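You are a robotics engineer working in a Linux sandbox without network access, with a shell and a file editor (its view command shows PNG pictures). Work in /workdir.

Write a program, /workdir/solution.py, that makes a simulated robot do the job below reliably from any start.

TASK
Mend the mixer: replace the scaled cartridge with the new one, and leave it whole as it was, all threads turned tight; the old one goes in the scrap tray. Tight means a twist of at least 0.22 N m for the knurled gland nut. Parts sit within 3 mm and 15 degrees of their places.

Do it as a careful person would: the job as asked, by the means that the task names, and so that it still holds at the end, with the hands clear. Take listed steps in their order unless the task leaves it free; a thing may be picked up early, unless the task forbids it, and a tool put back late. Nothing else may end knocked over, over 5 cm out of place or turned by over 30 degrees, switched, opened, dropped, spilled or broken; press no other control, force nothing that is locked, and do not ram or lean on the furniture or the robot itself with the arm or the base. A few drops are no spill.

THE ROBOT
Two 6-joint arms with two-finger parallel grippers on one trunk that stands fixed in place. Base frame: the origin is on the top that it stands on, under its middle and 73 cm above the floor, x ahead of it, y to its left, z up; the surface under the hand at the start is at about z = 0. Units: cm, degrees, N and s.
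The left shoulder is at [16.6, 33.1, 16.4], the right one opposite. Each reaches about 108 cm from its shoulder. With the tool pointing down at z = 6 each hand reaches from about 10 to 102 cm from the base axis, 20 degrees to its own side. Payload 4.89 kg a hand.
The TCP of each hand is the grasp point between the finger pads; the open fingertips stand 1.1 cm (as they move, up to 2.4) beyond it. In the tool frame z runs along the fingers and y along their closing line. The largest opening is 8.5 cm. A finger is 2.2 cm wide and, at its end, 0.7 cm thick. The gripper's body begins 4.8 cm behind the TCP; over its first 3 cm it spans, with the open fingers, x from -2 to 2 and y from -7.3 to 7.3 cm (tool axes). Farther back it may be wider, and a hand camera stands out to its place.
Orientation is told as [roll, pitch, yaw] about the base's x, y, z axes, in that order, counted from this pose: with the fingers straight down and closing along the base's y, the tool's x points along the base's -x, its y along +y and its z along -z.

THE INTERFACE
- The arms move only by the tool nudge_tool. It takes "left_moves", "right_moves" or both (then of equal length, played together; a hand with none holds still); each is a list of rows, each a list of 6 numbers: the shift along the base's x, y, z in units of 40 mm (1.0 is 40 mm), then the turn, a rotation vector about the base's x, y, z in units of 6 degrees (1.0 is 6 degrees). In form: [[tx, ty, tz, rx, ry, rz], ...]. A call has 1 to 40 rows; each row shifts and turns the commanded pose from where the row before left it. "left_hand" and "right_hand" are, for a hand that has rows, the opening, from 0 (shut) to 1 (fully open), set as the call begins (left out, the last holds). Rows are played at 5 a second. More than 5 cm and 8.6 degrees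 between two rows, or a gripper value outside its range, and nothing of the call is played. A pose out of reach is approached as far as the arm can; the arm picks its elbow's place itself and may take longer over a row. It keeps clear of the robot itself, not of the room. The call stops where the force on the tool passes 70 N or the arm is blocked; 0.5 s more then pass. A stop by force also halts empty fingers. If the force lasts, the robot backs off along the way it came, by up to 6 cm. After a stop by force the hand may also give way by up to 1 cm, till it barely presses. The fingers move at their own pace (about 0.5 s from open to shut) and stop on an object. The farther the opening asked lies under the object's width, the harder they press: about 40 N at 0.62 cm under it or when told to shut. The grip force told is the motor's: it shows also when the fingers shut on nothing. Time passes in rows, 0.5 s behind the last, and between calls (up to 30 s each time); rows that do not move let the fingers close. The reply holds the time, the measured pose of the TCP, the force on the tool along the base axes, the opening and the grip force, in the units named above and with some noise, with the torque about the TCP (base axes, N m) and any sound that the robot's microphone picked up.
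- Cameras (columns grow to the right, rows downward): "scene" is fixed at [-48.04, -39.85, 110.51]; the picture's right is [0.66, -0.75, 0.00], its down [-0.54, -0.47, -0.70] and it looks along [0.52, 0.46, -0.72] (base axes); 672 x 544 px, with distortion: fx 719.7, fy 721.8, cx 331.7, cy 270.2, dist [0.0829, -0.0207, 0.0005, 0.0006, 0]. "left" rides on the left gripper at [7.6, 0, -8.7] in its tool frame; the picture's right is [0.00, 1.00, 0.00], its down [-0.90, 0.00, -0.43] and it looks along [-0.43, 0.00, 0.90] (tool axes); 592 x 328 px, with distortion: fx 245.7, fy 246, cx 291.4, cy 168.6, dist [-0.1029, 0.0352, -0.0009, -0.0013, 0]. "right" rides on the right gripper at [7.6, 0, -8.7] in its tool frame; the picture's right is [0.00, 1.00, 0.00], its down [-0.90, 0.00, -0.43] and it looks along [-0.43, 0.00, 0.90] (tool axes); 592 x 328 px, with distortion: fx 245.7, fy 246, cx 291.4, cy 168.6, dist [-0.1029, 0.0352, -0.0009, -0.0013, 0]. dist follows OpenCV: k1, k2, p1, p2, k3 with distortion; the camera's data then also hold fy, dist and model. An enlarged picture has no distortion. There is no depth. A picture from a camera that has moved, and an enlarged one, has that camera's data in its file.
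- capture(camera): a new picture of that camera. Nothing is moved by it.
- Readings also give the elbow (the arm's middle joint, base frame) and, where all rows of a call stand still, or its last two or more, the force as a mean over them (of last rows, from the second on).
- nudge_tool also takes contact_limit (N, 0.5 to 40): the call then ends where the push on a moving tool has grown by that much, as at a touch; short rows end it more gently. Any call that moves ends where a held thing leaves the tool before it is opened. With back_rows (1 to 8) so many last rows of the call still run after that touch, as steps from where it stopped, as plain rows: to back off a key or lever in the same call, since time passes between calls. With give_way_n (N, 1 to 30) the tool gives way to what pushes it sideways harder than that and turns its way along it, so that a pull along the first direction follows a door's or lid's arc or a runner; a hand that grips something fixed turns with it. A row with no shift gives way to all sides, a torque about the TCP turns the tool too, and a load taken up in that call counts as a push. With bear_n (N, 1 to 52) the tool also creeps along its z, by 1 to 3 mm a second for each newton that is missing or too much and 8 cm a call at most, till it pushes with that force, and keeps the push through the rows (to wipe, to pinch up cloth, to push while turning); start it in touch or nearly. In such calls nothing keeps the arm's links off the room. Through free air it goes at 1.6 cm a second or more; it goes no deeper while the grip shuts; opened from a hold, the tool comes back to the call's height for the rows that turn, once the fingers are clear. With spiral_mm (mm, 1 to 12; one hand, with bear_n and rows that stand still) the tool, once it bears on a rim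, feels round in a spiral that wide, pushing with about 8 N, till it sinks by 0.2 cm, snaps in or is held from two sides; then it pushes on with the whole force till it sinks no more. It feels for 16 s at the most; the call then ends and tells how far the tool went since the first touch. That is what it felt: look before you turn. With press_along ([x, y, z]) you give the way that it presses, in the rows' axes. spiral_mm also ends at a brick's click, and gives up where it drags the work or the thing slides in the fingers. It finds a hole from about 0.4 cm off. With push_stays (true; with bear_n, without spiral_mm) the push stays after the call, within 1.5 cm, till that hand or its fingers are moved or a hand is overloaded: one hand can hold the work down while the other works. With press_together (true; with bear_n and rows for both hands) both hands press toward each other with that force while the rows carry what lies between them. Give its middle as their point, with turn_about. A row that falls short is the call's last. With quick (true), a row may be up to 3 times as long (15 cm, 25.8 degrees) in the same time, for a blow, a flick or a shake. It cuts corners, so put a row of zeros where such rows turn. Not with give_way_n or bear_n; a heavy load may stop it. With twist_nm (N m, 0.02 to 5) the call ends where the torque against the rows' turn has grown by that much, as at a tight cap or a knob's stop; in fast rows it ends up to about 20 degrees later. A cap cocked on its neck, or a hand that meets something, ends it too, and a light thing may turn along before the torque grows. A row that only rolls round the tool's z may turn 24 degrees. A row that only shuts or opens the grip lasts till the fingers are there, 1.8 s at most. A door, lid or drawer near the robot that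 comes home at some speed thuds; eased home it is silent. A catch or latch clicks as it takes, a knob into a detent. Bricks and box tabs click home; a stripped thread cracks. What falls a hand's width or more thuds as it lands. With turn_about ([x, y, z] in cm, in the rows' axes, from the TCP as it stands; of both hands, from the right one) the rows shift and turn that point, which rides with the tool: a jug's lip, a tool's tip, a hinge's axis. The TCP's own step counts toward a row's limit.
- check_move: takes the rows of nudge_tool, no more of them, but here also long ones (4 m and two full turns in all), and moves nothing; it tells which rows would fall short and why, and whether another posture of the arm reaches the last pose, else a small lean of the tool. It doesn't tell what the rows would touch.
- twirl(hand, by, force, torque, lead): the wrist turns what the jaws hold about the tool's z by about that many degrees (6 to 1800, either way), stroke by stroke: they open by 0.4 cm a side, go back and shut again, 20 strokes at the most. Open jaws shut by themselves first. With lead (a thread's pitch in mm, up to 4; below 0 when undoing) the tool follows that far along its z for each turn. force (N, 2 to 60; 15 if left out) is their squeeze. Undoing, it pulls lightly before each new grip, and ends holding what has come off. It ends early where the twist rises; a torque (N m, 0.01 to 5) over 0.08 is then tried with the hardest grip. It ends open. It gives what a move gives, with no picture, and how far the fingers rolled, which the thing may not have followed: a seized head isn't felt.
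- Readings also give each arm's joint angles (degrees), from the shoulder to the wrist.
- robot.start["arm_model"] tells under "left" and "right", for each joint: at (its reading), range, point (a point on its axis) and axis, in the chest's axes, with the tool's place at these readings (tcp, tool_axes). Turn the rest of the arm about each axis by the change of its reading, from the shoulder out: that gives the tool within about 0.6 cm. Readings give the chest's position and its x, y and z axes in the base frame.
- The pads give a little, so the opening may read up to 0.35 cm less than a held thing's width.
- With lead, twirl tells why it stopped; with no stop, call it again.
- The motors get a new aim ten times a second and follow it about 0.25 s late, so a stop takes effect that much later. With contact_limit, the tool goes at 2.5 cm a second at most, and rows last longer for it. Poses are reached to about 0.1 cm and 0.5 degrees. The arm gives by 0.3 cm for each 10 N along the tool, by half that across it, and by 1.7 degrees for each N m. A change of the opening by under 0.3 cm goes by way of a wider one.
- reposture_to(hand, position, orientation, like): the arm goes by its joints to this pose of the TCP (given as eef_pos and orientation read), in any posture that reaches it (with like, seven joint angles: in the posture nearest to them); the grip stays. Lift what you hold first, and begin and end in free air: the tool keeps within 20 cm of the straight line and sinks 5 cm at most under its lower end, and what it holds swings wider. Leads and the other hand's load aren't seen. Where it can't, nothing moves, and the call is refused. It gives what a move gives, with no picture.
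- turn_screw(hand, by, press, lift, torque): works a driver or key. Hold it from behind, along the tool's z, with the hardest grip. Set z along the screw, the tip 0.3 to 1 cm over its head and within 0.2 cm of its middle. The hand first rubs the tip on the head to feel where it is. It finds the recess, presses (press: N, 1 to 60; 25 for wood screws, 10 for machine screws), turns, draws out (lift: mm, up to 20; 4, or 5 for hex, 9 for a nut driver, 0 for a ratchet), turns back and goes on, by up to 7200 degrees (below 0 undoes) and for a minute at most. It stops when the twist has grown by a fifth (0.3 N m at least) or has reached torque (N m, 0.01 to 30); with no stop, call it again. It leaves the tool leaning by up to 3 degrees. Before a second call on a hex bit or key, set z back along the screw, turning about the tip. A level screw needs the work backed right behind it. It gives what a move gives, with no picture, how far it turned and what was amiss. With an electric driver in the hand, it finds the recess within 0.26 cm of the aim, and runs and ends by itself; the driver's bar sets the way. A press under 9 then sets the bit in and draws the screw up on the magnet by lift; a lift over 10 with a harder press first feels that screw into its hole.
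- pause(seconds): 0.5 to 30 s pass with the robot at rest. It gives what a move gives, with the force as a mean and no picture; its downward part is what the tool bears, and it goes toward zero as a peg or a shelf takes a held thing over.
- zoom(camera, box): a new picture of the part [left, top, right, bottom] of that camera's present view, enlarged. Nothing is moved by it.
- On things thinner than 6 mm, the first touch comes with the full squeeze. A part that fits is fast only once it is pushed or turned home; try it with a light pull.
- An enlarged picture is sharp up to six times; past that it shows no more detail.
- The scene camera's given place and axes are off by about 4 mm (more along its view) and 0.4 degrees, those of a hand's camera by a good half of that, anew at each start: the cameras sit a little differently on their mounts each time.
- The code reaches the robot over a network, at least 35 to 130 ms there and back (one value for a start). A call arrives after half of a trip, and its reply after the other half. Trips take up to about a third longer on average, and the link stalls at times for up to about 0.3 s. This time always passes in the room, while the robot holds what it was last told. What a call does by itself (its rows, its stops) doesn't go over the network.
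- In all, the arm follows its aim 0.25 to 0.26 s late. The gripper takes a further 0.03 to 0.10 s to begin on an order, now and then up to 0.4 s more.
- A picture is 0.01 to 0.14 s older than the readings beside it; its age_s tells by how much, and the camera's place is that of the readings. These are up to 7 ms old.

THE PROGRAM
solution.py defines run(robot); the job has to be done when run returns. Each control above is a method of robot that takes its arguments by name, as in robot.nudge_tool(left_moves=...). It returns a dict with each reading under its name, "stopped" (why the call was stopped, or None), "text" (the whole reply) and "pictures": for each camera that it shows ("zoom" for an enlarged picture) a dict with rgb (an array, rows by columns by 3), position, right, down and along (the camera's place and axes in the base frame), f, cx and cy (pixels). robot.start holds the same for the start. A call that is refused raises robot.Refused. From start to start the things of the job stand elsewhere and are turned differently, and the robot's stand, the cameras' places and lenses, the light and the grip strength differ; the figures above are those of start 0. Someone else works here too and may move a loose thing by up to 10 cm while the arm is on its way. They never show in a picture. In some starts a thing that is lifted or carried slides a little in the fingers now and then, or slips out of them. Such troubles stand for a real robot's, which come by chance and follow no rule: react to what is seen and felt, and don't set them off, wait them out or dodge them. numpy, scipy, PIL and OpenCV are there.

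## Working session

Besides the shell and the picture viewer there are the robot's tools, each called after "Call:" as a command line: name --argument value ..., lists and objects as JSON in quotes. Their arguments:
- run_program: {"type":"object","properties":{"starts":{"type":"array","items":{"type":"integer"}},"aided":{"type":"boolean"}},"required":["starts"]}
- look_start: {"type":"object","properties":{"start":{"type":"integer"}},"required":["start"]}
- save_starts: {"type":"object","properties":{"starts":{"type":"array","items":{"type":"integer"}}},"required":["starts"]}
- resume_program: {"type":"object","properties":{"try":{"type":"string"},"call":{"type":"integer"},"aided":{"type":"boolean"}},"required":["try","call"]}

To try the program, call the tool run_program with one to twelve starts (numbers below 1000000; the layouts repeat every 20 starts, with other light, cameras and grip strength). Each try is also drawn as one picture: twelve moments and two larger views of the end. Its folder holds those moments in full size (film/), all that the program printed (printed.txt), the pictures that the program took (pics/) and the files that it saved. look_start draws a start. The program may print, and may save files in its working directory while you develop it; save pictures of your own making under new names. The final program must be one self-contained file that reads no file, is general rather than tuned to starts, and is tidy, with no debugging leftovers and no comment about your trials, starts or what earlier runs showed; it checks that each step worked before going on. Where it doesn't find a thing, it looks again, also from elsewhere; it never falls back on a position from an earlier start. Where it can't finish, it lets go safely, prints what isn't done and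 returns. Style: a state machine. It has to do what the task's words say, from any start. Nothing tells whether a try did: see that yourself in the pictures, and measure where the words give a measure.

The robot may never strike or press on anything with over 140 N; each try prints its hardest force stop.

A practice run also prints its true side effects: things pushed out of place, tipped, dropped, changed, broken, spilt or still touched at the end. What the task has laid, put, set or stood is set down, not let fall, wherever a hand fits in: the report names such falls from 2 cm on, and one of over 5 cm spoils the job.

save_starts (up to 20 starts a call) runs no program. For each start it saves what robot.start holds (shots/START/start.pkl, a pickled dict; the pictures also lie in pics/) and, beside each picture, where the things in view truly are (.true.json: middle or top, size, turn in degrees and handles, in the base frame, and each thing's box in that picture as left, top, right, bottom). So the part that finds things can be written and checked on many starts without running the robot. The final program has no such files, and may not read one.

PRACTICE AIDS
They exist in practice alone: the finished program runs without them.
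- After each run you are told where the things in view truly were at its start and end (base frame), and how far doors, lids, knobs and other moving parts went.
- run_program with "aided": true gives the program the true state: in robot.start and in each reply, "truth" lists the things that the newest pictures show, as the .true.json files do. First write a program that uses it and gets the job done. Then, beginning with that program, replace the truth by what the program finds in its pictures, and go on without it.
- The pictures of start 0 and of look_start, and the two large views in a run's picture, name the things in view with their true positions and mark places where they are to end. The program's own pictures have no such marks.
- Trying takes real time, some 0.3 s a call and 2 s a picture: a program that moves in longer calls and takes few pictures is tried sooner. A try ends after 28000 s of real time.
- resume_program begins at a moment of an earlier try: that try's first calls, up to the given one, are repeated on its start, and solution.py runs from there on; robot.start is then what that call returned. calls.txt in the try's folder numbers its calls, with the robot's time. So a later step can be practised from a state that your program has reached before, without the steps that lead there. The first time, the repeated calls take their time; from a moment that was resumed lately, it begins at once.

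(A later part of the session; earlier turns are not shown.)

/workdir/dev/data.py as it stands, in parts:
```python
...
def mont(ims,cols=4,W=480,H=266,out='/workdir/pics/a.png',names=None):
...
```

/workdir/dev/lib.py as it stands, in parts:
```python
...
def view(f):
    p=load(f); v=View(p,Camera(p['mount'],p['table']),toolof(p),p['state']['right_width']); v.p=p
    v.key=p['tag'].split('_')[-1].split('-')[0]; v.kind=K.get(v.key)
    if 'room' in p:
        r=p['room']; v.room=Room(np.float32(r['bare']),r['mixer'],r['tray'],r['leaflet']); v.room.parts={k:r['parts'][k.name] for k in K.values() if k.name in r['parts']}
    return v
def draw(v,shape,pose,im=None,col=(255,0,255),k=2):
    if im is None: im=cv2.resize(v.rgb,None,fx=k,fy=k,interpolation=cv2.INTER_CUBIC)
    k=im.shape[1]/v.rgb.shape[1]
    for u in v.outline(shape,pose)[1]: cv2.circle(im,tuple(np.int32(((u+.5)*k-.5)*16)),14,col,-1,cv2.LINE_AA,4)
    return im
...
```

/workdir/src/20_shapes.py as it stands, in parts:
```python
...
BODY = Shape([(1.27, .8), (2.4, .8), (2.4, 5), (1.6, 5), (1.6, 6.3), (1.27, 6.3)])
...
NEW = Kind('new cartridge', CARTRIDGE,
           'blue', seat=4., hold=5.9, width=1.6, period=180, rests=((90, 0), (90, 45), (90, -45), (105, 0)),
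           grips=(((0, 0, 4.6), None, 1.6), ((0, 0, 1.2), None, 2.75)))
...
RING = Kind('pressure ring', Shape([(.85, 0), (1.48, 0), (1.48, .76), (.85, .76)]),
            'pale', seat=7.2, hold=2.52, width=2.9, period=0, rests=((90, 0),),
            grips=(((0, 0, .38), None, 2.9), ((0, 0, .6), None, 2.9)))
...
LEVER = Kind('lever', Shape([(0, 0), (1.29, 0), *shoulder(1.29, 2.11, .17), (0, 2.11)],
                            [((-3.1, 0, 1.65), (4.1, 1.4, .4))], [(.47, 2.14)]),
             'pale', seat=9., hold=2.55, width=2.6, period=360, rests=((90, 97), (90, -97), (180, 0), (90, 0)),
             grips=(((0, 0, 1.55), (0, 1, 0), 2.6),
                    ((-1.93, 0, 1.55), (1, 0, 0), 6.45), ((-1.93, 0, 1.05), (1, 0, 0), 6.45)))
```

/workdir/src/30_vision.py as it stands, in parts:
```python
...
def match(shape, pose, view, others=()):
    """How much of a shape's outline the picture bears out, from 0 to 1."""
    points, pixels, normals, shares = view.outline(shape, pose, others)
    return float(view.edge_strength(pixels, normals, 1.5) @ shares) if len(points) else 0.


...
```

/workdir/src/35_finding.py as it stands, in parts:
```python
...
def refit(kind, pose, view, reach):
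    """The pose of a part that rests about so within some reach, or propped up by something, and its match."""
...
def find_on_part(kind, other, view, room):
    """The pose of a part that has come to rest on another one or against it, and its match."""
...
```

Call:
run_program --starts '[446,466,460,461,462,463,464,465,467,468,469,470]' --aided true

```text
start 446: the program ran to its end; ended at 892 s after 692 calls; force stops 0; side effects: none; picture: runs/048_start446/film.png
truly, at the start (base frame, cm): new cartridge middle [14.9, 3.9, 3.2], turned -138.0 degrees; mixer lever middle [22.0, 20.0, 10.0], turned -90.0 degrees; chrome dome middle [24.0, 20.0, 6.9], turned -90.0 degrees; scrap tray top [27.2, -2.4, 0.4], turned 5.0 degrees; mixer leaflet middle [45.9, 20.9, 13.3], turned -88.0 degrees; scrap tray middle [27.2, -2.4, 1.3], turned 5.0 degrees
truly, at the end (base frame, cm): mixer lever middle [22.0, 20.0, 10.0], turned -90.0 degrees; chrome dome middle [24.0, 20.0, 6.9], turned -21.0 degrees; scaled cartridge middle [27.6, -2.5, 3.6], turned -49.0 degrees; scrap tray top [27.2, -2.4, 0.4], turned 5.0 degrees; mixer leaflet middle [45.9, 20.9, 13.3], turned -88.0 degrees; scrap tray middle [27.2, -2.4, 1.3], turned 5.0 degrees
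[85] The dome slipped from the fingers.
[252] The scaled cartridge slipped from the fingers.
[365] The new cartridge slipped from the fingers.
[411] The pressure ring slipped from the fingers.
[478] The gland nut slipped from the fingers.
[637] The gland nut took a twist of 0.31 N m.
[692] Done: the mixer is whole with its new cartridge, and the scaled one is in the tray.
[692] t 891.7 real 716 extra: reco:dome-tab#85 sear:dome-tab#88 ap gr li se sear:dome-tab#129 ap appr:dome-tab#139 gr li se re ch reco:scaled-tra#252 sear:scaled-tra#255 ap gr li se sear:scaled-tra#283 ap gr li se re ch appr:scaled-tra#318 grip:scaled-tra#325 lift:scaled-tra#329 set_:scaled-tra#332 re ch reco:new-mix#365 sear:new-mix#368 ap gr li in reco:ring-mix#411 sear:ring-mix#414 ap gr li in reco:nut-mix#478 sear:nut-mix#481 ap gr li in

start 466: the program ran to its end; ended at 755 s after 531 calls; force stops 0; side effects: none; picture: runs/048_start466/film.png
truly, at the start (base frame, cm): new cartridge middle [14.9, 3.9, 3.2], turned -138.0 degrees; mixer lever middle [22.0, 20.0, 10.0], turned -90.0 degrees; chrome dome middle [24.0, 20.0, 6.9], turned -90.0 degrees; scrap tray top [27.2, -2.4, 0.4], turned 5.0 degrees; mixer leaflet middle [45.9, 20.9, 13.3], turned -88.0 degrees; scrap tray middle [27.2, -2.4, 1.3], turned 5.0 degrees
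truly, at the end (base frame, cm): new cartridge middle [25.4, 16.5, 2.1], turned 89.0 degrees; knurled gland nut middle [49.0, -9.1, 1.5], turned -77.0 degrees; scaled cartridge middle [27.4, -2.5, 3.6], turned -42.0 degrees; scrap tray top [27.2, -2.4, 0.4], turned 5.0 degrees; mixer leaflet middle [45.9, 20.9, 13.3], turned -88.0 degrees; scrap tray middle [27.2, -2.4, 1.3], turned 5.0 degrees
[80] The dome slipped from the fingers.
[151] The gland nut slipped from the fingers.
[227] The scaled cartridge slipped from the fingers.
[326] The new cartridge slipped from the fingers.
[340] The new cartridge is not seen where it was.
[354] The new cartridge is not seen where it was.
[368] The new cartridge is not seen where it was.
[382] The new cartridge is not seen where it was.
[396] The new cartridge is not seen where it was.
[410] The new cartridge is not seen where it was.
[428] The new cartridge is not seen where it was.
[446] The new cartridge is not seen where it was.
[462] The new cartridge is not seen where it was.
[480] The new cartridge is not seen where it was.
[494] The new cartridge is not seen where it was.
[508] The new cartridge is not seen where it was.
[522] The new cartridge is not seen where it was.
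[530] Gave up: step APPROACH failed 14 times.
[531] Not done: new cartridge fitted to the mixer; pressure ring fitted to the mixer; gland nut fitted to the mixer; dome fitted to the mixer; lever fitted to the mixer.
[531] t 754.8 real 598 extra: reco:dome-tab#80 sear:dome-tab#83 ap gr li reco:nut-tab#151 sear:nut-tab#154 ap gr un li se reco:scaled-tra#227 sear:scaled-tra#230 ap gr li se sear:scaled-tra#257 ap gr li se re ch appr:scaled-tra#286 grip:scaled-tra#293 lift:scaled-tra#296 set_:scaled-tra#299 re ch reco:new-mix#326 sear:new-mix#329 ap sear:new-mix#340 ap sear:new-mix#354 appr:new-mix#362 sear:new-mix#368 appr:new-mix#376 sear:new-mix#382 appr:new-mix#390 sear:new-mix#396 appr:new-mix#404 sear:new-mix#410 appr:new-mix#422 sear:new-mix#428 appr:new-mix#440 sear:new-mix#446 appr:new-mix#455 sear:new-mix#462 appr:new-mix#474 sear:new-mix#480 appr:new-mix#488 sear:new-mix#494 appr:new-mix#502 sear:new-mix#508 appr:new-mix#516 sear:new-mix#522

start 460: the program ran to its end; ended at 707 s after 537 calls; force stops 0; side effects: none; picture: runs/048_start460/film.png
truly, at the start (base frame, cm): new cartridge middle [9.2, 16.3, 3.2], turned 48.0 degrees; mixer lever middle [22.0, 20.0, 10.0], turned -90.0 degrees; chrome dome middle [24.0, 20.0, 6.9], turned -90.0 degrees; scrap tray top [25.0, -1.6, 0.4], turned 17.0 degrees; mixer leaflet middle [51.1, 28.3, 13.3], turned -95.0 degrees; scrap tray middle [25.0, -1.6, 1.3], turned 17.0 degrees
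truly, at the end (base frame, cm): mixer lever middle [22.0, 20.0, 10.0], turned -90.0 degrees; chrome dome middle [24.0, 20.0, 6.9], turned -90.0 degrees; scaled cartridge middle [24.9, -1.4, 3.6], turned 57.0 degrees; scrap tray top [25.0, -1.6, 0.4], turned 17.0 degrees; mixer leaflet middle [51.1, 28.3, 13.3], turned -95.0 degrees; scrap tray middle [25.0, -1.6, 1.3], turned 17.0 degrees
[135] The gland nut slipped from the fingers.
[183] The scaled cartridge slipped from the fingers.
[237] The scaled cartridge slipped from the fingers.
[283] The new cartridge slipped from the fingers.
[355] The pressure ring slipped from the fingers.
[407] The gland nut slipped from the fingers.
[482] The gland nut took a twist of 0.38 N m.
[537] Done: the mixer is whole with its new cartridge, and the scaled one is in the tray.
[537] t 707.4 real 540 extra: reco:nut-tab#135 sear:nut-tab#138 reco:scaled-tra#183 sear:scaled-tra#186 ap gr li se ap gr li reco:scaled-tra#237 sear:scaled-tra#240 appr:scaled-tra#244 grip:scaled-tra#250 lift:scaled-tra#253 se re ch reco:new-mix#283 sear:new-mix#286 ap gr li ap gr li in re ch reco:ring-mix#355 sear:ring-mix#358 ap gr li in reco:nut-mix#407 sear:nut-mix#410 ap gr li in

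start 461: the program ran to its end; ended at 908 s after 724 calls; force stops 0; side effects: none; picture: runs/048_start461/film.png
truly, at the start (base frame, cm): new cartridge middle [30.3, 0.4, 3.2], turned -23.0 degrees; mixer lever middle [22.0, 10.0, 10.0], turned -90.0 degrees; chrome dome middle [24.0, 10.0, 6.9], turned -90.0 degrees; scrap tray top [20.3, -5.6, 0.4], turned -105.0 degrees; mixer leaflet middle [49.1, 6.5, 13.3], turned -100.0 degrees; scrap tray middle [20.3, -5.6, 1.3], turned -105.0 degrees
truly, at the end (base frame, cm): mixer lever middle [22.1, 10.0, 10.0], turned -90.0 degrees; chrome dome middle [24.0, 10.0, 6.9], turned -90.0 degrees; scaled cartridge middle [20.6, -5.7, 3.6], turned -89.0 degrees; scrap tray top [20.2, -5.8, 0.4], turned -106.0 degrees; mixer leaflet middle [49.1, 6.5, 13.3], turned -100.0 degrees; scrap tray middle [20.2, -5.8, 1.3], turned -106.0 degrees
[86] The dome slipped from the fingers.
[209] The new cartridge slipped from the fingers.
[311] The gland nut slipped from the fingers.
[471] The gland nut took a twist of 0.26 N m.
[572] The gland nut took a twist of 0.26 N m.
[643] The gland nut took a twist of 0.28 N m.
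[667] The dome slipped from the fingers.
[724] Done: the mixer is whole with its new cartridge, and the scaled one is in the tray.
[724] t 907.8 real 759 extra: reco:dome-tab#86 sear:dome-tab#89 reco:new-mix#209 sear:new-mix#212 ap gr li ap gr li in re ch reco:nut-mix#311 sear:nut-mix#314 ap gr li in sc ti sc ti reco:dome-mix#667 sear:dome-mix#670 ap gr li in

start 462: the program ran to its end; ended at 869 s after 753 calls; force stops 0; side effects: mixer worn was dropped, not set down; picture: runs/048_start462/film.png
truly, at the start (base frame, cm): new cartridge middle [30.2, 32.4, 3.2], turned 69.0 degrees; mixer lever middle [32.0, 20.0, 10.0], turned -90.0 degrees; chrome dome middle [34.0, 20.0, 6.9], turned -90.0 degrees; mixer leaflet middle [54.5, 21.1, 13.3], turned -76.0 degrees; scrap tray middle [18.8, 4.2, 1.3], turned 100.0 degrees
truly, at the end (base frame, cm): mixer lever middle [32.0, 20.0, 10.0], turned -90.0 degrees; chrome dome middle [34.0, 20.0, 6.9], turned -90.0 degrees; scaled cartridge middle [18.8, 4.5, 3.6], turned -89.0 degrees; scrap tray top [18.8, 4.2, 0.4], turned 100.0 degrees; mixer leaflet middle [54.5, 21.1, 13.3], turned -76.0 degrees; scrap tray middle [18.8, 4.2, 1.3], turned 100.0 degrees
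[63] The lever slipped from the fingers.
[215] The gland nut slipped from the fingers.
[264] The pressure ring slipped from the fingers.
[314] The scaled cartridge slipped from the fingers.
[506] The gland nut took a twist of 0.25 N m.
[607] The gland nut took a twist of 0.24 N m.
[672] The gland nut took a twist of 0.32 N m.
[696] The dome slipped from the fingers.
[753] Done: the mixer is whole with its new cartridge, and the scaled one is in the tray.
[753] t 869.4 real 747 extra: reco:lever-tab#63 sear:lever-tab#66 ap gr li se sear:lever-tab#92 ap gr li se re ch reco:nut-tab#215 sear:nut-tab#218 ap gr li se ap reco:ring-tab#264 sear:ring-tab#267 ap gr li se reco:scaled-tra#314 sear:scaled-tra#317 sc ti sc ti reco:dome-mix#696 sear:dome-mix#699 ap gr li in

start 463: the program ran to its end; ended at 689 s after 537 calls; force stops 0; side effects: none; picture: runs/048_start463/film.png
truly, at the start (base frame, cm): new cartridge middle [32.2, -2.4, 3.2], turned 123.0 degrees; mixer lever middle [32.0, 15.0, 10.0], turned -90.0 degrees; chrome dome middle [34.0, 15.0, 6.9], turned -90.0 degrees; scrap tray top [24.5, -13.9, 0.4], turned -55.0 degrees; mixer leaflet middle [55.2, 19.3, 13.3], turned -74.0 degrees; scrap tray middle [24.5, -13.9, 1.3], turned -55.0 degrees
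truly, at the end (base frame, cm): mixer lever middle [32.0, 15.0, 10.0], turned -90.0 degrees; chrome dome middle [34.0, 15.0, 6.9], turned -102.0 degrees; scaled cartridge middle [24.6, -14.0, 3.6], turned -91.0 degrees; scrap tray top [24.5, -13.9, 0.4], turned -55.0 degrees; mixer leaflet middle [55.2, 19.3, 13.3], turned -74.0 degrees; scrap tray middle [24.5, -13.9, 1.3], turned -55.0 degrees
[83] The dome slipped from the fingers.
[130] The gland nut slipped from the fingers.
[159] The gland nut slipped from the fingers.
[289] The pressure ring slipped from the fingers.
[331] The gland nut slipped from the fingers.
[455] The gland nut took a twist of 0.31 N m.
[479] The dome slipped from the fingers.
[537] Done: the mixer is whole with its new cartridge, and the scaled one is in the tray.
[537] t 688.9 real 543 extra: reco:dome-tab#83 sear:dome-tab#86 reco:nut-tab#130 sear:nut-tab#133 ap gr un li reco:nut-tab#159 sear:nut-tab#162 ap gr un li se reco:ring-mix#289 sear:ring-mix#292 ap gr li in reco:nut-mix#331 sear:nut-mix#334 ap gr li reco:dome-mix#479 sear:dome-mix#482 ap gr li in

start 464: the program ran to its end; ended at 807 s after 708 calls; force stops 0; side effects: none; picture: runs/048_start464/film.png
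truly, at the start (base frame, cm): mixer lever middle [27.0, 10.0, 10.0], turned -90.0 degrees; chrome dome middle [29.0, 10.0, 6.9], turned -90.0 degrees; scrap tray top [28.6, -5.0, 0.4], turned 8.0 degrees; mixer leaflet middle [56.4, 0.1, 13.3], turned -88.0 degrees
truly, at the end (base frame, cm): mixer lever middle [27.0, 10.0, 10.0], turned -90.0 degrees; chrome dome middle [29.0, 10.0, 6.9], turned -89.0 degrees; scaled cartridge middle [28.5, -5.1, 3.6], turned -89.0 degrees; scrap tray top [28.6, -5.0, 0.4], turned 8.0 degrees; scrap tray middle [28.6, -5.0, 1.3], turned 8.0 degrees; mixer leaflet middle [56.4, 0.1, 13.3], turned -88.0 degrees
[66] The lever slipped from the fingers.
[296] The pressure ring slipped from the fingers.
[364] The new cartridge slipped from the fingers.
[415] The pressure ring slipped from the fingers.
[569] The gland nut took a twist of 0.31 N m.
[614] The lever slipped from the fingers.
[676] The lever slipped from the fingers.
[708] Done: the mixer is whole with its new cartridge, and the scaled one is in the tray.
[708] t 806.6 real 664 extra: reco:lever-tab#66 sear:lever-tab#69 ap gr li se sear:lever-tab#95 ap gr li se re ch sear:lever-tab#140 appr:lever-tab#146 grip:lever-tab#152 lift:lever-tab#155 set_:lever-tab#158 re ch reco:ring-tab#296 sear:ring-tab#299 ap gr li reco:new-mix#364 sear:new-mix#367 ap gr li in reco:ring-mix#415 sear:ring-mix#418 ap gr li in reco:lever-mix#614 sear:lever-mix#617 ap gr li sear:lever-mix#645 ap gr li se reco:lever-mix#676 sear:lever-mix#679 appr:lever-mix#683 grip:lever-mix#689 lift:lever-mix#692 in re ch

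start 465: the program ran to its end; ended at 761 s after 571 calls; force stops 0; side effects: none; picture: runs/048_start465/film.png
truly, at the start (base frame, cm): new cartridge middle [22.0, -6.4, 3.2], turned -164.0 degrees; mixer lever middle [32.0, 5.0, 10.0], turned -90.0 degrees; chrome dome middle [34.0, 5.0, 6.9], turned -90.0 degrees; scrap tray top [35.9, -16.3, 0.4], turned 29.0 degrees; mixer leaflet middle [60.2, 4.6, 13.3], turned -86.0 degrees; scrap tray middle [35.9, -16.3, 1.3], turned 29.0 degrees
truly, at the end (base frame, cm): mixer lever middle [32.0, 5.0, 10.0], turned -90.0 degrees; chrome dome middle [34.0, 5.0, 6.9], turned -89.0 degrees; scaled cartridge middle [35.9, -16.1, 3.6], turned -90.0 degrees; scrap tray top [35.9, -16.3, 0.4], turned 29.0 degrees; mixer leaflet middle [60.2, 4.6, 13.3], turned -86.0 degrees; scrap tray middle [35.9, -16.3, 1.3], turned 29.0 degrees
[87] The dome slipped from the fingers.
[130] The gland nut slipped from the fingers.
[253] The new cartridge slipped from the fingers.
[329] The pressure ring slipped from the fingers.
[393] The gland nut slipped from the fingers.
[516] The gland nut took a twist of 0.29 N m.
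[571] Done: the mixer is whole with its new cartridge, and the scaled one is in the tray.
[571] t 760.5 real 589 extra: reco:dome-tab#87 sear:dome-tab#90 reco:nut-tab#130 sear:nut-tab#133 ap gr un li reco:new-mix#253 sear:new-mix#256 ap gr li ap gr li in re ch reco:ring-mix#329 sear:ring-mix#332 ap gr li in ap ap reco:nut-mix#393 sear:nut-mix#396 appr:nut-mix#399 gr li in

start 467: the program ran to its end; ended at 2371 s after 1956 calls; force stops 0; side effects: mixer ring on the floor; picture: runs/048_start467/film.png
truly, at the start (base frame, cm): new cartridge middle [28.5, 32.4, 3.2], turned -173.0 degrees; mixer lever middle [32.0, 20.0, 10.0], turned -90.0 degrees; chrome dome middle [34.0, 20.0, 6.9], turned -90.0 degrees; scrap tray top [31.5, -2.2, 0.4], turned -70.0 degrees; mixer leaflet middle [57.2, 14.3, 13.3], turned -85.0 degrees; scrap tray middle [31.5, -2.2, 1.3], turned -70.0 degrees
truly, at the end (base frame, cm): new cartridge middle [34.0, 20.0, 7.2], turned 90.0 degrees; pressure ring middle [75.2, -172.9, -71.5], turned 90.0 degrees; mixer lever middle [20.7, 10.5, 1.1], turned 1.0 degrees; knurled gland nut middle [21.1, -6.9, 1.5], turned -106.0 degrees; chrome dome middle [17.1, 21.1, 1.9], turned -90.0 degrees; scaled cartridge middle [31.5, -2.1, 3.6], turned -89.0 degrees; scrap tray top [31.5, -2.2, 0.4], turned -70.0 degrees; mixer leaflet middle [57.2, 14.3, 13.3], turned -85.0 degrees; scrap tray middle [31.5, -2.2, 1.3], turned -70.0 degrees
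[85] The dome slipped from the fingers.
[227] The pressure ring slipped from the fingers.
[305] The pressure ring is not seen where it was.
[538] The pressure ring is not seen where it was.
[938] The pressure ring is not seen where it was.
[1217] The pressure ring is not seen where it was.
[1955] Gave up: step SEARCH failed 14 times.
[1956] Not done: pressure ring fitted to the mixer; gland nut fitted to the mixer; dome fitted to the mixer; lever fitted to the mixer.
[1956] t 2371.2 real 2117 extra: reco:dome-tab#85 sear:dome-tab#88 reco:ring-mix#227 sear:ring-mix#230 ap ap gr li sear:ring-mix#305 sear:ring-mix#358 sear:ring-mix#408 sear:ring-mix#463 ap ap sear:ring-mix#538 sear:ring-mix#596 sear:ring-mix#648 sear:ring-mix#700 sear:ring-mix#752 sear:ring-mix#794 ap sear:ring-mix#856 ap appr:lever-tab#910 gr sear:ring-mix#938 sear:ring-mix#989 sear:ring-mix#1038 sear:ring-mix#1092 sear:ring-mix#1140 ap ap sear:ring-mix#1217 sear:ring-mix#1271 sear:ring-mix#1319 sear:ring-mix#1372 sear:ring-mix#1421 sear:ring-mix#1470 sear:ring-mix#1521 sear:ring-mix#1570 sear:ring-mix#1623 sear:ring-mix#1669 ap sear:ring-mix#1730 sear:ring-mix#1787 sear:ring-mix#1841 sear:ring-mix#1899

start 468: the program ran to its end; ended at 667 s after 512 calls; force stops 0; side effects: none; picture: runs/048_start468/film.png
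truly, at the start (base frame, cm): new cartridge middle [29.1, 8.8, 3.2], turned 67.0 degrees; mixer lever middle [27.0, 20.0, 10.0], turned -90.0 degrees; chrome dome middle [29.0, 20.0, 6.9], turned -90.0 degrees; scrap tray top [29.1, -13.8, 0.4], turned -68.0 degrees; mixer leaflet middle [49.6, 15.9, 13.3], turned -90.0 degrees; scrap tray middle [29.1, -13.8, 1.3], turned -68.0 degrees
truly, at the end (base frame, cm): mixer lever middle [27.0, 20.0, 10.0], turned -90.0 degrees; chrome dome middle [29.0, 20.0, 6.9], turned -89.0 degrees; scaled cartridge middle [29.0, -13.5, 3.6], turned -87.0 degrees; scrap tray top [29.1, -13.8, 0.4], turned -68.0 degrees; mixer leaflet middle [49.6, 15.9, 13.3], turned -90.0 degrees; scrap tray middle [29.1, -13.8, 1.3], turned -68.0 degrees
[175] The scaled cartridge slipped from the fingers.
[219] The new cartridge slipped from the fingers.
[340] The gland nut slipped from the fingers.
[457] The gland nut took a twist of 0.30 N m.
[512] Done: the mixer is whole with its new cartridge, and the scaled one is in the tray.
[512] t 667.4 real 517 extra: reco:scaled-tra#175 sear:scaled-tra#178 ap gr li reco:new-mix#219 sear:new-mix#222 ap gr li ap gr li in re ch ap ap reco:nut-mix#340 sear:nut-mix#343 ap gr li in

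start 469: the program ran to its end; ended at 710 s after 592 calls; force stops 0; side effects: none; picture: runs/048_start469/film.png
truly, at the start (base frame, cm): new cartridge middle [24.0, -29.6, 3.2], turned -174.0 degrees; mixer lever middle [27.0, 5.0, 10.0], turned -90.0 degrees; chrome dome middle [29.0, 5.0, 6.9], turned -90.0 degrees; scrap tray top [34.5, -26.9, 0.4], turned -87.0 degrees; mixer leaflet middle [53.3, 9.3, 13.3], turned -100.0 degrees
truly, at the end (base frame, cm): mixer lever middle [27.0, 5.0, 10.0], turned -90.0 degrees; chrome dome middle [29.0, 5.0, 6.9], turned -89.0 degrees; scaled cartridge middle [34.6, -27.0, 3.6], turned 165.0 degrees; scrap tray top [34.5, -26.9, 0.4], turned -87.0 degrees; mixer leaflet middle [53.3, 9.3, 13.3], turned -100.0 degrees; scrap tray middle [34.5, -26.9, 1.3], turned -87.0 degrees
[59] The lever slipped from the fingers.
[78] The dome slipped from the fingers.
[194] The scaled cartridge slipped from the fingers.
[401] The gland nut slipped from the fingers.
[513] The gland nut took a twist of 0.27 N m.
[592] Done: the mixer is whole with its new cartridge, and the scaled one is in the tray.
[592] t 709.6 real 575 extra: reco:lever-tab#59 sear:lever-tab#62 reco:dome-tab#78 sear:dome-tab#81 ap gr li reco:scaled-tra#194 sear:scaled-tra#197 ap gr sear:scaled-tra#210 ap gr li se appr:scaled-tra#262 grip:scaled-tra#269 li se re ch sear:new-mix#314 ap gr reco:nut-mix#401 sear:nut-mix#404 ap gr li in ap gr li re ch

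start 470: the simulator could not run this start; take another
```

```bash
cd /workdir; awk '/FORCED DROP new/{f=1} f{print; n++} n>62{exit}' runs/048_start466/log.txt | cut -c1-190; ls runs/048_start466 | grep "^3[2-5]"; sed -n 1,40p dev/data.py
```

```text
## FORCED DROP new [21.45 15.41 16.  ] insert_new-mix
## RECOVER new-mix 1 t 443.7
## The new cartridge slipped from the fingers.
327 nudge {moves: 1, hand: 0.42} t=444.7 p=[21.48, 15.45, 16.01] o=[0.2, 0.0, 165.1] F=[-0.5, -0.2, -0.4] T=0.02 w=3.65 gf=0.1 
328 nudge {moves: 1} t=445.6 p=[21.49, 15.45, 16.01] o=[-0.2, 0.3, 165.1] F=[0.3, 0.4, -0.5] T=0.03 w=3.65 gf=0.1 
329 pause {seconds: 2} t=448.2 p=[21.48, 15.45, 16.01] o=[-0.2, 0.3, 165.1] F=[0.1, 0.4, -0.3] T=0.0 w=3.65 gf=0.1 
## SEARCH new-mix 1 t 448.2
331 nudge {moves: 2, hand: 1.0} t=449.3 p=[24.01, 19.85, 18.05] o=[-0.1, 0.3, 165.1] F=[0.2, -0.8, 0.4] T=0.02 w=8.51 gf=0.0 
332 zoom search_new-mix
##    find_on_mixer new 0.19 foot [23.99 19.98  3.86] tilt 0 yaw 58 | err [-1.4   3.48  4.96] tilt 90 dyaw 59 (1.0s)
334 nudge {moves: 2, hand: 1.0} t=451.7 p=[21.52, 15.29, 24.0] o=[-0.4, 0.0, 165.1] F=[-0.5, -0.3, 0.2] T=-0.01 w=8.51 gf=0.1 
335 capture search_new-mix
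336 zoom search_new-mix
##    find_resting new 0.64 foot [28.61 16.49  2.1 ] tilt 91 yaw 88 | err [ 0.01  0.06 -0.04] tilt 90 dyaw 89 (1.6s)
## APPROACH new-mix 2 t 451.7
338 nudge {moves: 37, hand: 1.0} t=461.7 p=[25.22, 16.46, 15.88] o=[-0.4, -0.2, -91.1] F=[-0.1, -0.4, -0.2] T=0.01 w=8.51 gf=0.0 
339 nudge {moves: 3} t=462.9 p=[25.32, 16.43, 9.54] o=[-0.4, -0.3, -90.9] F=[0.0, 0.4, 0.1] T=0.02 w=8.51 gf=0.0 
340 zoom approach_new-mix
##    refit new 0.44 foot [28.54 16.42  2.  ] tilt 89 yaw 90 | err [-0.06 -0.03 -0.04] tilt 90 dyaw -89 (0.2s)
##    find_resting new 0.00 None (1.6s)
## The new cartridge is not seen where it was.
## SEARCH new-mix 2 t 462.9
342 nudge {moves: 3} t=466.1 p=[25.11, 16.44, 15.88] o=[-0.3, -0.2, -90.9] F=[-0.2, 0.0, -0.8] T=0.01 w=8.51 gf=0.0 
343 nudge {moves: 6, hand: 1.0} t=467.9 p=[23.79, 19.99, 17.8] o=[-0.4, -0.1, -51.2] F=[-0.1, 1.0, 0.5] T=0.01 w=8.51 gf=0.0 
344 zoom search_new-mix
##    find_on_mixer new 0.20 foot [24.   19.99  4.1 ] tilt 0 yaw 88 | err [-1.41  3.48  5.2 ] tilt 90 dyaw 89 (0.9s)
346 nudge {moves: 3, hand: 1.0} t=470.2 p=[28.45, 16.44, 24.0] o=[-0.4, 0.1, -51.3] F=[-0.4, 0.5, 1.1] T=0.02 w=8.51 gf=0.0 
347 capture search_new-mix
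348 zoom search_new-mix
##    find_resting new 0.74 foot [28.53 16.52  2.2 ] tilt 92 yaw -88 | err [-0.06  0.05 -0.04] tilt 90 dyaw -87 (1.7s)
## APPROACH new-mix 3 t 470.2
350 nudge {moves: 6, hand: 1.0} t=474.1 p=[25.1, 16.44, 15.9] o=[-0.3, -0.2, -90.4] F=[-1.2, 0.5, 0.8] T=0.0 w=8.51 gf=0.1 
351 nudge {moves: 3} t=475.3 p=[25.31, 16.44, 9.61] o=[-0.3, -0.3, -90.8] F=[0.6, -0.3, -0.2] T=0.02 w=8.51 gf=0.1 
352 zoom approach_new-mix
##    refit new 0.49 foot [28.52 16.41  2.03] tilt 89 yaw -92 | err [-0.08 -0.01 -0.04] tilt 90 dyaw 89 (0.2s)
##    find_resting new 0.00 None (1.6s)
353 nudge {moves: 4, hand: 0.99} t=478.6 p=[25.1, 16.37, 6.76] o=[-0.3, -0.3, -91.3] F=[-0.5, -0.3, -0.4] T=0.0 w=8.51 gf=0.0 
354 zoom approach_new-mix
##    refit new 0.39 foot [28.5  16.4   2.01] tilt 89 yaw -93 | err [-0.09  0.01 -0.04] tilt 90 dyaw 88 (0.1s)
##    find_resting new 0.34 foot [28.54 16.44  2.14] tilt 92 yaw -83 | err [-0.05  0.11 -0.08] tilt 90 dyaw -82 (1.6s)
## The new cartridge is not seen where it was.
## SEARCH new-mix 3 t 478.6
356 nudge {moves: 4} t=482.0 p=[25.04, 16.31, 15.86] o=[-0.2, -0.1, -91.3] F=[-0.4, 0.9, 0.3] T=0.01 w=8.51 gf=0.1 
357 nudge {moves: 12, hand: 1.0} t=485.0 p=[23.84, 19.94, 17.92] o=[-0.1, -0.2, -11.2] F=[0.0, 0.8, 0.4] T=-0.01 w=8.51 gf=0.0 
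358 zoom search_new-mix
##    find_on_mixer new 0.25 foot [24.   19.98  3.95] tilt 0 yaw 0 | err [-1.41  3.48  5.05] tilt 90 dyaw 1 (0.9s)
360 nudge {moves: 3, hand: 1.0} t=487.4 p=[28.47, 16.39, 24.1] o=[0.0, -0.1, -11.4] F=[-0.5, -0.9, 0.2] T=-0.01 w=8.51 gf=0.0 
361 capture search_new-mix
362 zoom search_new-mix
##    find_resting new 0.66 foot [28.57 16.45  2.31] tilt 94 yaw -87 | err [-0.02  0.01 -0.04] tilt 90 dyaw -86 (1.5s)
## APPROACH new-mix 4 t 487.4
364 nudge {moves: 12, hand: 1.0} t=492.4 p=[25.31, 16.51, 15.94] o=[-0.2, 0.1, -91.1] F=[-0.2, -0.2, 0.1] T=0.0 w=8.51 gf=0.1 
365 nudge {moves: 3} t=493.6 p=[25.33, 16.46, 9.59] o=[-0.3, 0.0, -91.1] F=[0.6, 0.6, -0.3] T=0.01 w=8.51 gf=0.1 
366 zoom approach_new-mix
##    refit new 0.51 foot [28.52 16.4   2.02] tilt 89 yaw -92 | err [-0.08 -0.01 -0.04] tilt 90 dyaw 89 (0.1s)
##    find_resting new 0.36 foot [28.66 16.64  2.6 ] tilt 100 yaw -1 | err [ 0.12  0.05 -0.08] tilt 90 dyaw 0 (1.5s)
367 nudge {moves: 4, hand: 0.99} t=496.8 p=[25.3, 16.46, 7.0] o=[-0.3, 0.1, -91.1] F=[0.3, 0.7, 0.3] T=-0.03 w=8.51 gf=0.0 
368 zoom approach_new-mix
##    refit new 0.43 foot [28.51 16.41  2.01] tilt 89 yaw -93 | err [-0.09 -0.01 -0.04] tilt 90 dyaw 88 (0.1s)
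##    find_resting new 0.36 foot [28.53 16.41  2.1 ] tilt 91 yaw -88 | err [-0.06  0.13 -0.08] tilt 90 dyaw -87 (1.5s)
## The new cartridge is not seen where it was.
## SEARCH new-mix 4 t 496.8
370 nudge {moves: 4} t=500.1 p=[25.33, 16.43, 15.93] o=[-0.3, 0.1, -91.1] F=[1.0, -0.3, -0.7] T=0.03 w=8.51 gf=0.0 
323_lift_new-mix.pkl
332_search_new-mix.pkl
335_search_new-mix.pkl
336_search_new-mix.pkl
340_approach_new-mix.pkl
344_search_new-mix.pkl
347_search_new-mix.pkl
348_search_new-mix.pkl
352_approach_new-mix.pkl
354_approach_new-mix.pkl
358_search_new-mix.pkl
import pickle,glob,cv2,numpy as np,os
def load(f):
    p=pickle.load(open(f,'rb'))
    if p['rgb'].ndim<3: p['rgb']=cv2.imdecode(p['rgb'],1)
    p['file']=f
    return p
def truth(p,k):
    for t in p['truth'] or []:
        if k in t['name'] and 'centre' in t: return t
def mont(ims,cols=4,W=480,H=266,out='/workdir/pics/a.png',names=None):
    o=[]
    for i,im in enumerate(ims):
        s=min(W/im.shape[1],H/im.shape[0]); im=cv2.resize(im,None,fx=s,fy=s,interpolation=cv2.INTER_AREA if s<1 else cv2.INTER_CUBIC)
        if im.ndim==2: im=np.dstack([im]*3)
        c=np.zeros((H,W,3),np.uint8); c[:im.shape[0],:im.shape[1]]=im[:H,:W,::-1]
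        if names: cv2.putText(c,names[i],(4,14),0,.45,(0,255,255),1)
        o.append(c)
    while len(o)%cols: o.append(o[0]*0)
    cv2.imwrite(out,np.vstack([np.hstack(o[i:i+cols]) for i in range(0,len(o),cols)]))
def short(f): return f.split('/')[-2].replace('_start',':')+'/'+os.path.basename(f)[:-4]
if __name__=='__main__':
    import sys
    fs=[f for a in sys.argv[1:] for f in sorted(glob.glob('/workdir/runs/'+a+'.pkl'))]
    mont([load(f)['rgb'] for f in fs],int(os.environ.get('C',4)),int(os.environ.get('W',480)),int(os.environ.get('H',266)),names=[short(f) for f in fs])
```

```bash
cd /workdir; awk '/FORCED DROP ring/{f=1} f{print; n++} n>190{exit}' runs/048_start467/log.txt | grep "^##\|stopped\|heard" | cut -c1-170 | head -70; grep -n "FORCED" runs/048_start467/log.txt
```

```text
## FORCED DROP ring [34.16 20.01 15.82] insert_ring-mix
## RECOVER ring-mix 1 t 276.9
## The pressure ring slipped from the fingers.
229 nudge {moves: 1} t=278.7 p=[34.08, 19.94, 16.04] o=[0.2, -0.2, 0.0] F=[-0.3, -0.7, -0.4] T=-0.01 w=4.91 gf=0.0 heard: thud, thud
## SEARCH ring-mix 1 t 281.2
##    find_on_mixer ring 0.43 foot [33.97 20.    7.  ] tilt 0 yaw 0 (0.6s)
##    find_resting ring 0.00 None (0.7s)
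##    find_resting ring 0.20 foot [30.4  14.63  2.28] tilt 90 yaw -153 (0.8s)
##    find_resting ring 0.00 None (0.7s)
##    find_resting ring 0.00 None (0.7s)
##    find_resting ring 0.00 None (0.7s)
##    find_resting ring 0.00 None (0.7s)
##    find_resting ring 0.00 None (0.7s)
##    find_resting ring 0.00 None (0.7s)
##    find_resting ring 0.00 None (0.7s)
##    find_resting ring 0.00 None (0.8s)
##    find_resting ring 0.00 None (0.7s)
##    find_resting ring 0.00 None (0.8s)
##    find_resting ring 0.00 None (0.7s)
##    find_resting ring 0.00 None (0.8s)
##    find_resting ring 0.00 None (0.7s)
##    find_resting ring 0.00 None (0.7s)
##    find_resting ring 0.00 None (0.9s)
##    find_on_mixer ring 0.44 foot [33.97 20.    6.74] tilt 0 yaw 0 (0.6s)
##    find_on_part ring 0.61 foot [18.03 11.43  1.48] tilt 90 yaw -61 (1.4s)
## APPROACH ring-mix 2 t 333.0
## MAKE_WAY ring-mix 1 t 333.0
## APPROACH lever-tab 3 t 333.0
##    refit lever 0.88 foot [21.1  13.08  0.  ] tilt 0 yaw 30 | err [ 0.03  0.01 -0.03] tilt 0 dyaw -0 (0.1s)
##    refit lever 0.87 foot [21.13 13.07  0.  ] tilt 0 yaw 30 | err [ 0.06  0.01 -0.03] tilt 0 dyaw -0 (0.1s)
## GRIP lever-tab 2 t 341.9
## LIFT lever-tab 2 t 347.1
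##    find_in_hand lever 0.53 foot [21.89 13.5  12.51] tilt 7 yaw 32 | err [ 0.74  0.26 -0.94] tilt 0 dyaw 1 (0.1s)
## SET_DOWN lever-tab 1 t 351.1
##    find_in_hand lever 0.60 foot [ 43.07 -11.06  12.56] tilt 1 yaw -0 | err [ 0.64 -0.13 -1.06] tilt 6 dyaw 1 (0.1s)
297 nudge {moves: 18, contact_limit: 4} t=361.1 p=[42.43, -10.8, 2.76] o=[0.0, 6.4, -1.9] F=[0.3, -0.3, -0.4] T=0.01 w=2.58 gf=37.6 stopped in row 13 (right hand): CONTAC
## RELEASE lever-tab 1 t 361.1
## CHECK lever-tab 1 t 363.4
##    refit lever 0.89 foot [ 42.39 -10.78  -0.  ] tilt 0 yaw -1 | err [ 0.06  0.05 -0.03] tilt 0 dyaw -0 (0.1s)
## APPROACH ring-mix 1 t 363.4
##    refit ring 0.00 foot [16.53  9.93  1.48] tilt 90 yaw -61 (0.1s)
##    find_resting ring 0.00 None (0.8s)
## The pressure ring is not seen where it was.
## SEARCH ring-mix 1 t 370.5
##    find_resting ring 0.00 None (0.7s)
##    find_resting ring 0.00 None (0.7s)
##    find_resting ring 0.00 None (0.7s)
##    find_resting ring 0.00 None (0.7s)
##    find_resting ring 0.00 None (0.7s)
##    find_resting ring 0.00 None (0.7s)
##    find_resting ring 0.00 None (0.8s)
##    find_resting ring 0.00 None (0.8s)
##    find_resting ring 0.00 None (0.7s)
##    find_resting ring 0.00 None (0.7s)
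##    find_resting ring 0.00 None (0.7s)
##    find_resting ring 0.00 None (0.7s)
##    find_resting ring 0.00 None (0.7s)
##    find_resting ring 0.00 None (0.7s)
##    find_resting ring 0.00 None (0.7s)
##    find_resting ring 0.00 None (0.8s)
##    find_on_part ring 0.33 foot [16.56 21.36  3.9 ] tilt 0 yaw 0 (1.3s)
##    find_on_mixer ring 0.43 foot [33.71 21.71 10.58] tilt 29 yaw -0 (0.6s)
##    find_on_part ring 0.00 None (1.2s)
##    find_on_part ring 0.00 None (1.4s)
##    find_on_part ring 0.38 foot [ 39.47 -10.9    1.48] tilt 90 yaw 90 (1.3s)
## SEARCH ring-mix 2 t 429.2
##    find_resting ring 0.35 foot [ 5.31 -6.54  1.48] tilt 90 yaw -165 (0.8s)
##    find_resting ring 0.00 None (0.8s)
##    find_resting ring 0.00 None (0.7s)
##    find_resting ring 0.00 None (0.6s)
98:## FORCED DROP dome [16.98 20.92 13.  ] set_down_dome-tab
287:## FORCED DROP ring [34.16 20.01 15.82] insert_ring-mix
```

```bash
cd /workdir; cat > dev/q2.py <<'E'
from lib import *
ims=[];names=[]
for n in ('336_search','340_approach','354_approach','368_approach'):
    v=view('/workdir/runs/048_start466/%s_new-mix.pkl'%n)
    pose=v.room.parts[NEW] if 'approach' in n else view('/workdir/runs/048_start466/340_approach_new-mix.pkl').room.parts[NEW]
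    pose,s=refit(NEW,pose,v,1.5); print(s, match(NEW.shape,pose,v,[(BODY,v.room.mixer)]))
    ims.append(draw(v,NEW.shape,pose)); names.append(n)
import glob
fs=sorted(glob.glob('/workdir/runs/048_start467/2[67]*search*.pkl')); print(fs[-3:])
v=view(fs[-1]); pose,s=find_on_part(RING,LEVER,v,v.room); print(s)
ims+= [v.rgb,draw(v,RING.shape,pose)]; names+=['467','467']
mont(ims,2,900,500,names=names)
E
cd dev; python3 q2.py; cat ../src/30_vision.py
```

```text
0.6297819242773169 0.6297819242773169
0.4384350431434171 0.5596623084259776
0.3900854968643559 0.5665015691849081
0.42582602278684656 0.6687779829121395
['/workdir/runs/048_start467/271_search_ring-mix.pkl', '/workdir/runs/048_start467/274_search_ring-mix.pkl', '/workdir/runs/048_start467/277_search_ring-mix.pkl']
0.6061823156654836
# ---------------------------------------------------------------- pictures

FINGERTIPS = ((0, 1., 2.6, 4.7, 6.5, 8.5), (2.4, 2.43, 2.39, 2.16, 1.77, 1.1))
HAND_CAMERA = frame((7.55, 0, -8.68), turn('YZ', -25.5, 90))
# Bounds of the tints, counted from the tint of the table.
COLOURS = {'table': ((-.1, -.12, -9), (.1, .12, 9)),
           'red': ((.4, -.35, -9), (9, 9, 9)),
           'blue': ((-9, .4, -9), (.12, 9, 9)),
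           'brass': ((.2, -9, -9), (.8, -.4, 9)),
           'cream': ((.2, -.4, -.5), (.45, 0, 9)),
           'pale': ((.12, -.05, -.15), (.4, .35, 9)),
           'dark': ((.1, .08, -9), (.4, .35, -.05)),
           'slate': ((.1, .12, -9), (.25, .25, 9))}


def fingertip(opening):
    """How far the fingertips stand beyond the TCP."""
    return float(np.interp(opening, *FINGERTIPS))


def tint(rgb):
    """Red over green, blue over green and brightness, as logarithms."""
    logs = np.log(np.asarray(rgb, np.float32) + 6)
    return np.stack([logs[..., 0] - logs[..., 1], logs[..., 2] - logs[..., 1], logs.mean(-1)], -1)


def sample(image, pixels):
    pixels = np.asarray(pixels, np.float32)
    flat = pixels.reshape(-1, pixels.shape[-2], 2)
    return cv2.remap(image, flat, None, cv2.INTER_LINEAR).reshape(pixels.shape[:-1] + image.shape[2:])


@dataclass
class Camera:
    """What is learnt of the hand camera: its pose in the tool frame, and the tint that it gives the table."""
    mount: np.ndarray
    table: np.ndarray = None


class View:
    """A picture of the hand camera, freed of distortion, with the pose of the tool that took it."""

    def __init__(self, picture, camera, tool, opening):
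        self.f, self.middle = picture['f'], np.array([picture['cx'], picture['cy']])
        self.camera, self.tool, self.opening, self.rgb = camera, tool, opening, picture['rgb']
        self.remount(camera.mount)
        if 'dist' in picture:
            real, ideal = (np.array([[self.f, 0, self.middle[0]], [0, fy, self.middle[1]], [0, 0, 1]])
                           for fy in (picture['fy'], self.f))
            self.rgb = cv2.undistort(self.rgb, real, np.array(picture['dist'], float), None, ideal)
        self.size = np.array(self.rgb.shape[1::-1])
        self._blurred = {}

    def remount(self, mount):
        camera = self.tool @ mount
        self.eye, self.axes = camera[:3, 3], camera[:3, :3]

    def project(self, points):
        local = (points - self.eye) @ self.axes
        return self.middle + self.f * local[..., :2] / np.maximum(local[..., 2:], .1)

    def scale(self, point):
        """Pixels to the cm at a point."""
        return self.f / max((point - self.eye) @ self.axes[:, 2], .1)

    def on_level(self, pixels, z):
        local = (np.asarray(pixels, float) - self.middle) / self.f
        rays = local @ self.axes[:, :2].T + self.axes[:, 2]
        return self.eye + rays * (z - self.eye[2]) / np.minimum(rays[..., 2:], -.05)

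    def shows(self, points):
        """Which points lie in the picture and not behind the fingers."""
        pixels = self.project(points)
        inside = ((pixels > 3) & (pixels < self.size - 4)).all(-1)
        local = inverse(self.tool)
        eye = apply(local, self.eye)
        rays = apply(local, points) - eye
        past = np.maximum(rays[..., 2] / (fingertip(self.opening) + .1 - eye[2]), rays[..., 0] / (-1.2 - eye[0]))
        passing = eye + rays / np.maximum(past, 1)[..., None]
        return inside & ~((passing[..., 0] < 1.25) & (np.abs(passing[..., 1]) > self.opening / 2 - .03))

    @cached_property
    def tints(self):
        return tint(cv2.GaussianBlur(self.rgb.astype(np.float32), (0, 0), 1.))

    def coloured(self, colour):
        """A mask of the pixels that have a colour."""
        low, high = COLOURS[colour] + self.camera.table
        return ((self.tints > low) & (self.tints < high)).all(-1).astype(np.float32)

    @cached_property
    def edges(self):
        """Thin edges: each pixel holds strength * (cos, sin) of twice the direction across its edge."""
        image = cv2.GaussianBlur(self.rgb.astype(np.float32), (0, 0), 1.)
        image /= cv2.GaussianBlur(image.mean(2), (0, 0), 12)[..., None] + 25
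        dx, dy = cv2.Sobel(image, -1, 1, 0) / 8, cv2.Sobel(image, -1, 0, 1) / 8
        best = np.argmax(dx * dx + dy * dy, 2)[..., None]
        dx, dy = np.take_along_axis(dx, best, 2)[..., 0], np.take_along_axis(dy, best, 2)[..., 0]
        size = np.hypot(dx, dy) + 1e-6
        faint = max(2.5 * float(np.median(size)), .006)
        thin = cv2.Canny(np.int16(dx * 1e4), np.int16(dy * 1e4), faint * 1e4, faint * 1.6e4, L2gradient=True) > 0
        strength = thin / (size * (size + faint))
        return np.dstack([(dx * dx - dy * dy) * strength, 2 * dx * dy * strength])

    def edge_strength(self, pixels, normals, blur):
        """Near 1 where an edge with that normal runs through the pixel, 0 where none is within the blur."""
        if blur not in self._blurred:
            self._blurred[blur] = cv2.GaussianBlur(self.edges, (0, 0), blur) * np.float32(blur * math.sqrt(2 * np.pi))
        found = sample(self._blurred[blur], pixels)
        x, y = normals[..., 0], normals[..., 1]
        return np.clip(found[..., 0] * (x * x - y * y) + found[..., 1] * 2 * x * y, 0, 1)

    def outline(self, shape, pose, others=()):
        """A shape's edges in this picture: points, pixels, normals and the share of each in the whole outline."""
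        points, tangents = shape.outline(pose, self.eye)
        along = self.project(points + tangents) - self.project(points)
        lengths = np.linalg.norm(along, axis=1)
        shown = self.shows(points)
        for other in others:
            shown &= ~other[0].hides(other[1], points, self.eye)
        shares = lengths[shown] / max(lengths[shown].sum(), .6 * lengths.sum(), 1e-6)
        return points[shown], self.project(points[shown]), unit(along[shown, ::-1] * (1, -1)), shares

    def without(self, shape, pose):
        """This picture without the edges that a shape accounts for."""
        view = copy.copy(self)
        view.edges, view._blurred = self.edges.copy(), {}
        for pixel in self.outline(shape, pose)[1]:
            cv2.circle(view.edges, np.int32(pixel.round()).tolist(), round(.1 * self.scale(pose[:3, 3])), (0, 0), -1)
        return view


def match(shape, pose, view, others=()):
    """How much of a shape's outline the picture bears out, from 0 to 1."""
    points, pixels, normals, shares = view.outline(shape, pose, others)
    return float(view.edge_strength(pixels, normals, 1.5) @ shares) if len(points) else 0.


def shift(shape, pose, view, shifts, blur):
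    """The pose, moved by the one of some shifts at which the shape matches best, and that rough match."""
    points, _, normals, shares = view.outline(shape, pose)
    if len(points) < 8:
        return pose, 0.
    every = math.ceil(len(points) / 120)
    pixels = view.project(points[::every] + shifts[:, None])
    scores = view.edge_strength(pixels, normals[::every], max(1.5, round(blur))) @ shares[::every] * every
    return frame(shifts[scores.argmax()]) @ pose, scores.max()


def settle(shape, pose, views, freedom, reach=.15, axes=np.eye(3), others=()):
    """Draws a shape's outline onto the edges within reach of it.

    freedom: how far the pose may be off, as three shifts along and three turns about the axes.
    """
    slack = np.array(freedom, float) * np.repeat([1, np.pi / 180], 3)
    used = np.zeros(6)
    steps = np.linspace(-2.5, 2.5, 21)
    for progress in np.r_[np.linspace(0, 1, 8), 1, 1]:
        pivot = apply(pose, (0, 0, (shape.low[2] + shape.high[2]) / 2))
        normal_matrix, pull = np.eye(6), -used
        for view in views:
            points, pixels, normals, shares = view.outline(shape, pose, others)
            if len(points) < 8:
                continue
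            blur = max(reach * view.scale(pivot), 1.5) ** (1 - progress) * 1.5 ** progress
            found = view.edge_strength(pixels[:, None] + blur * steps[:, None] * normals[:, None], normals[:, None], .8)
            found = found * np.exp(-steps ** 2 / 2)
            weights = 150 * shares * np.minimum(found.sum(1) * blur / 8, 1) / blur ** 2
            offsets = blur * (found @ steps) / (found.sum(1) + 1e-6)
            depth = (points - view.eye) @ view.axes[:, 2]
            slope = np.c_[view.f * normals, -((pixels - view.middle) * normals).sum(1)] @ view.axes.T / depth[:, None]
            jacobian = np.c_[slope @ axes, np.cross(points - pivot, slope) @ axes] * slack
            normal_matrix = normal_matrix + jacobian.T @ (jacobian * weights[:, None])
            pull = pull + jacobian.T @ (weights * offsets)
        step = np.linalg.solve(normal_matrix, pull)
        used = used + step
        move, spin = (step * slack).reshape(2, 3) @ axes.T
        pose = frame(pivot + move, Rotation.from_rotvec(spin).as_matrix()) @ frame(-pivot) @ pose
    return pose
```

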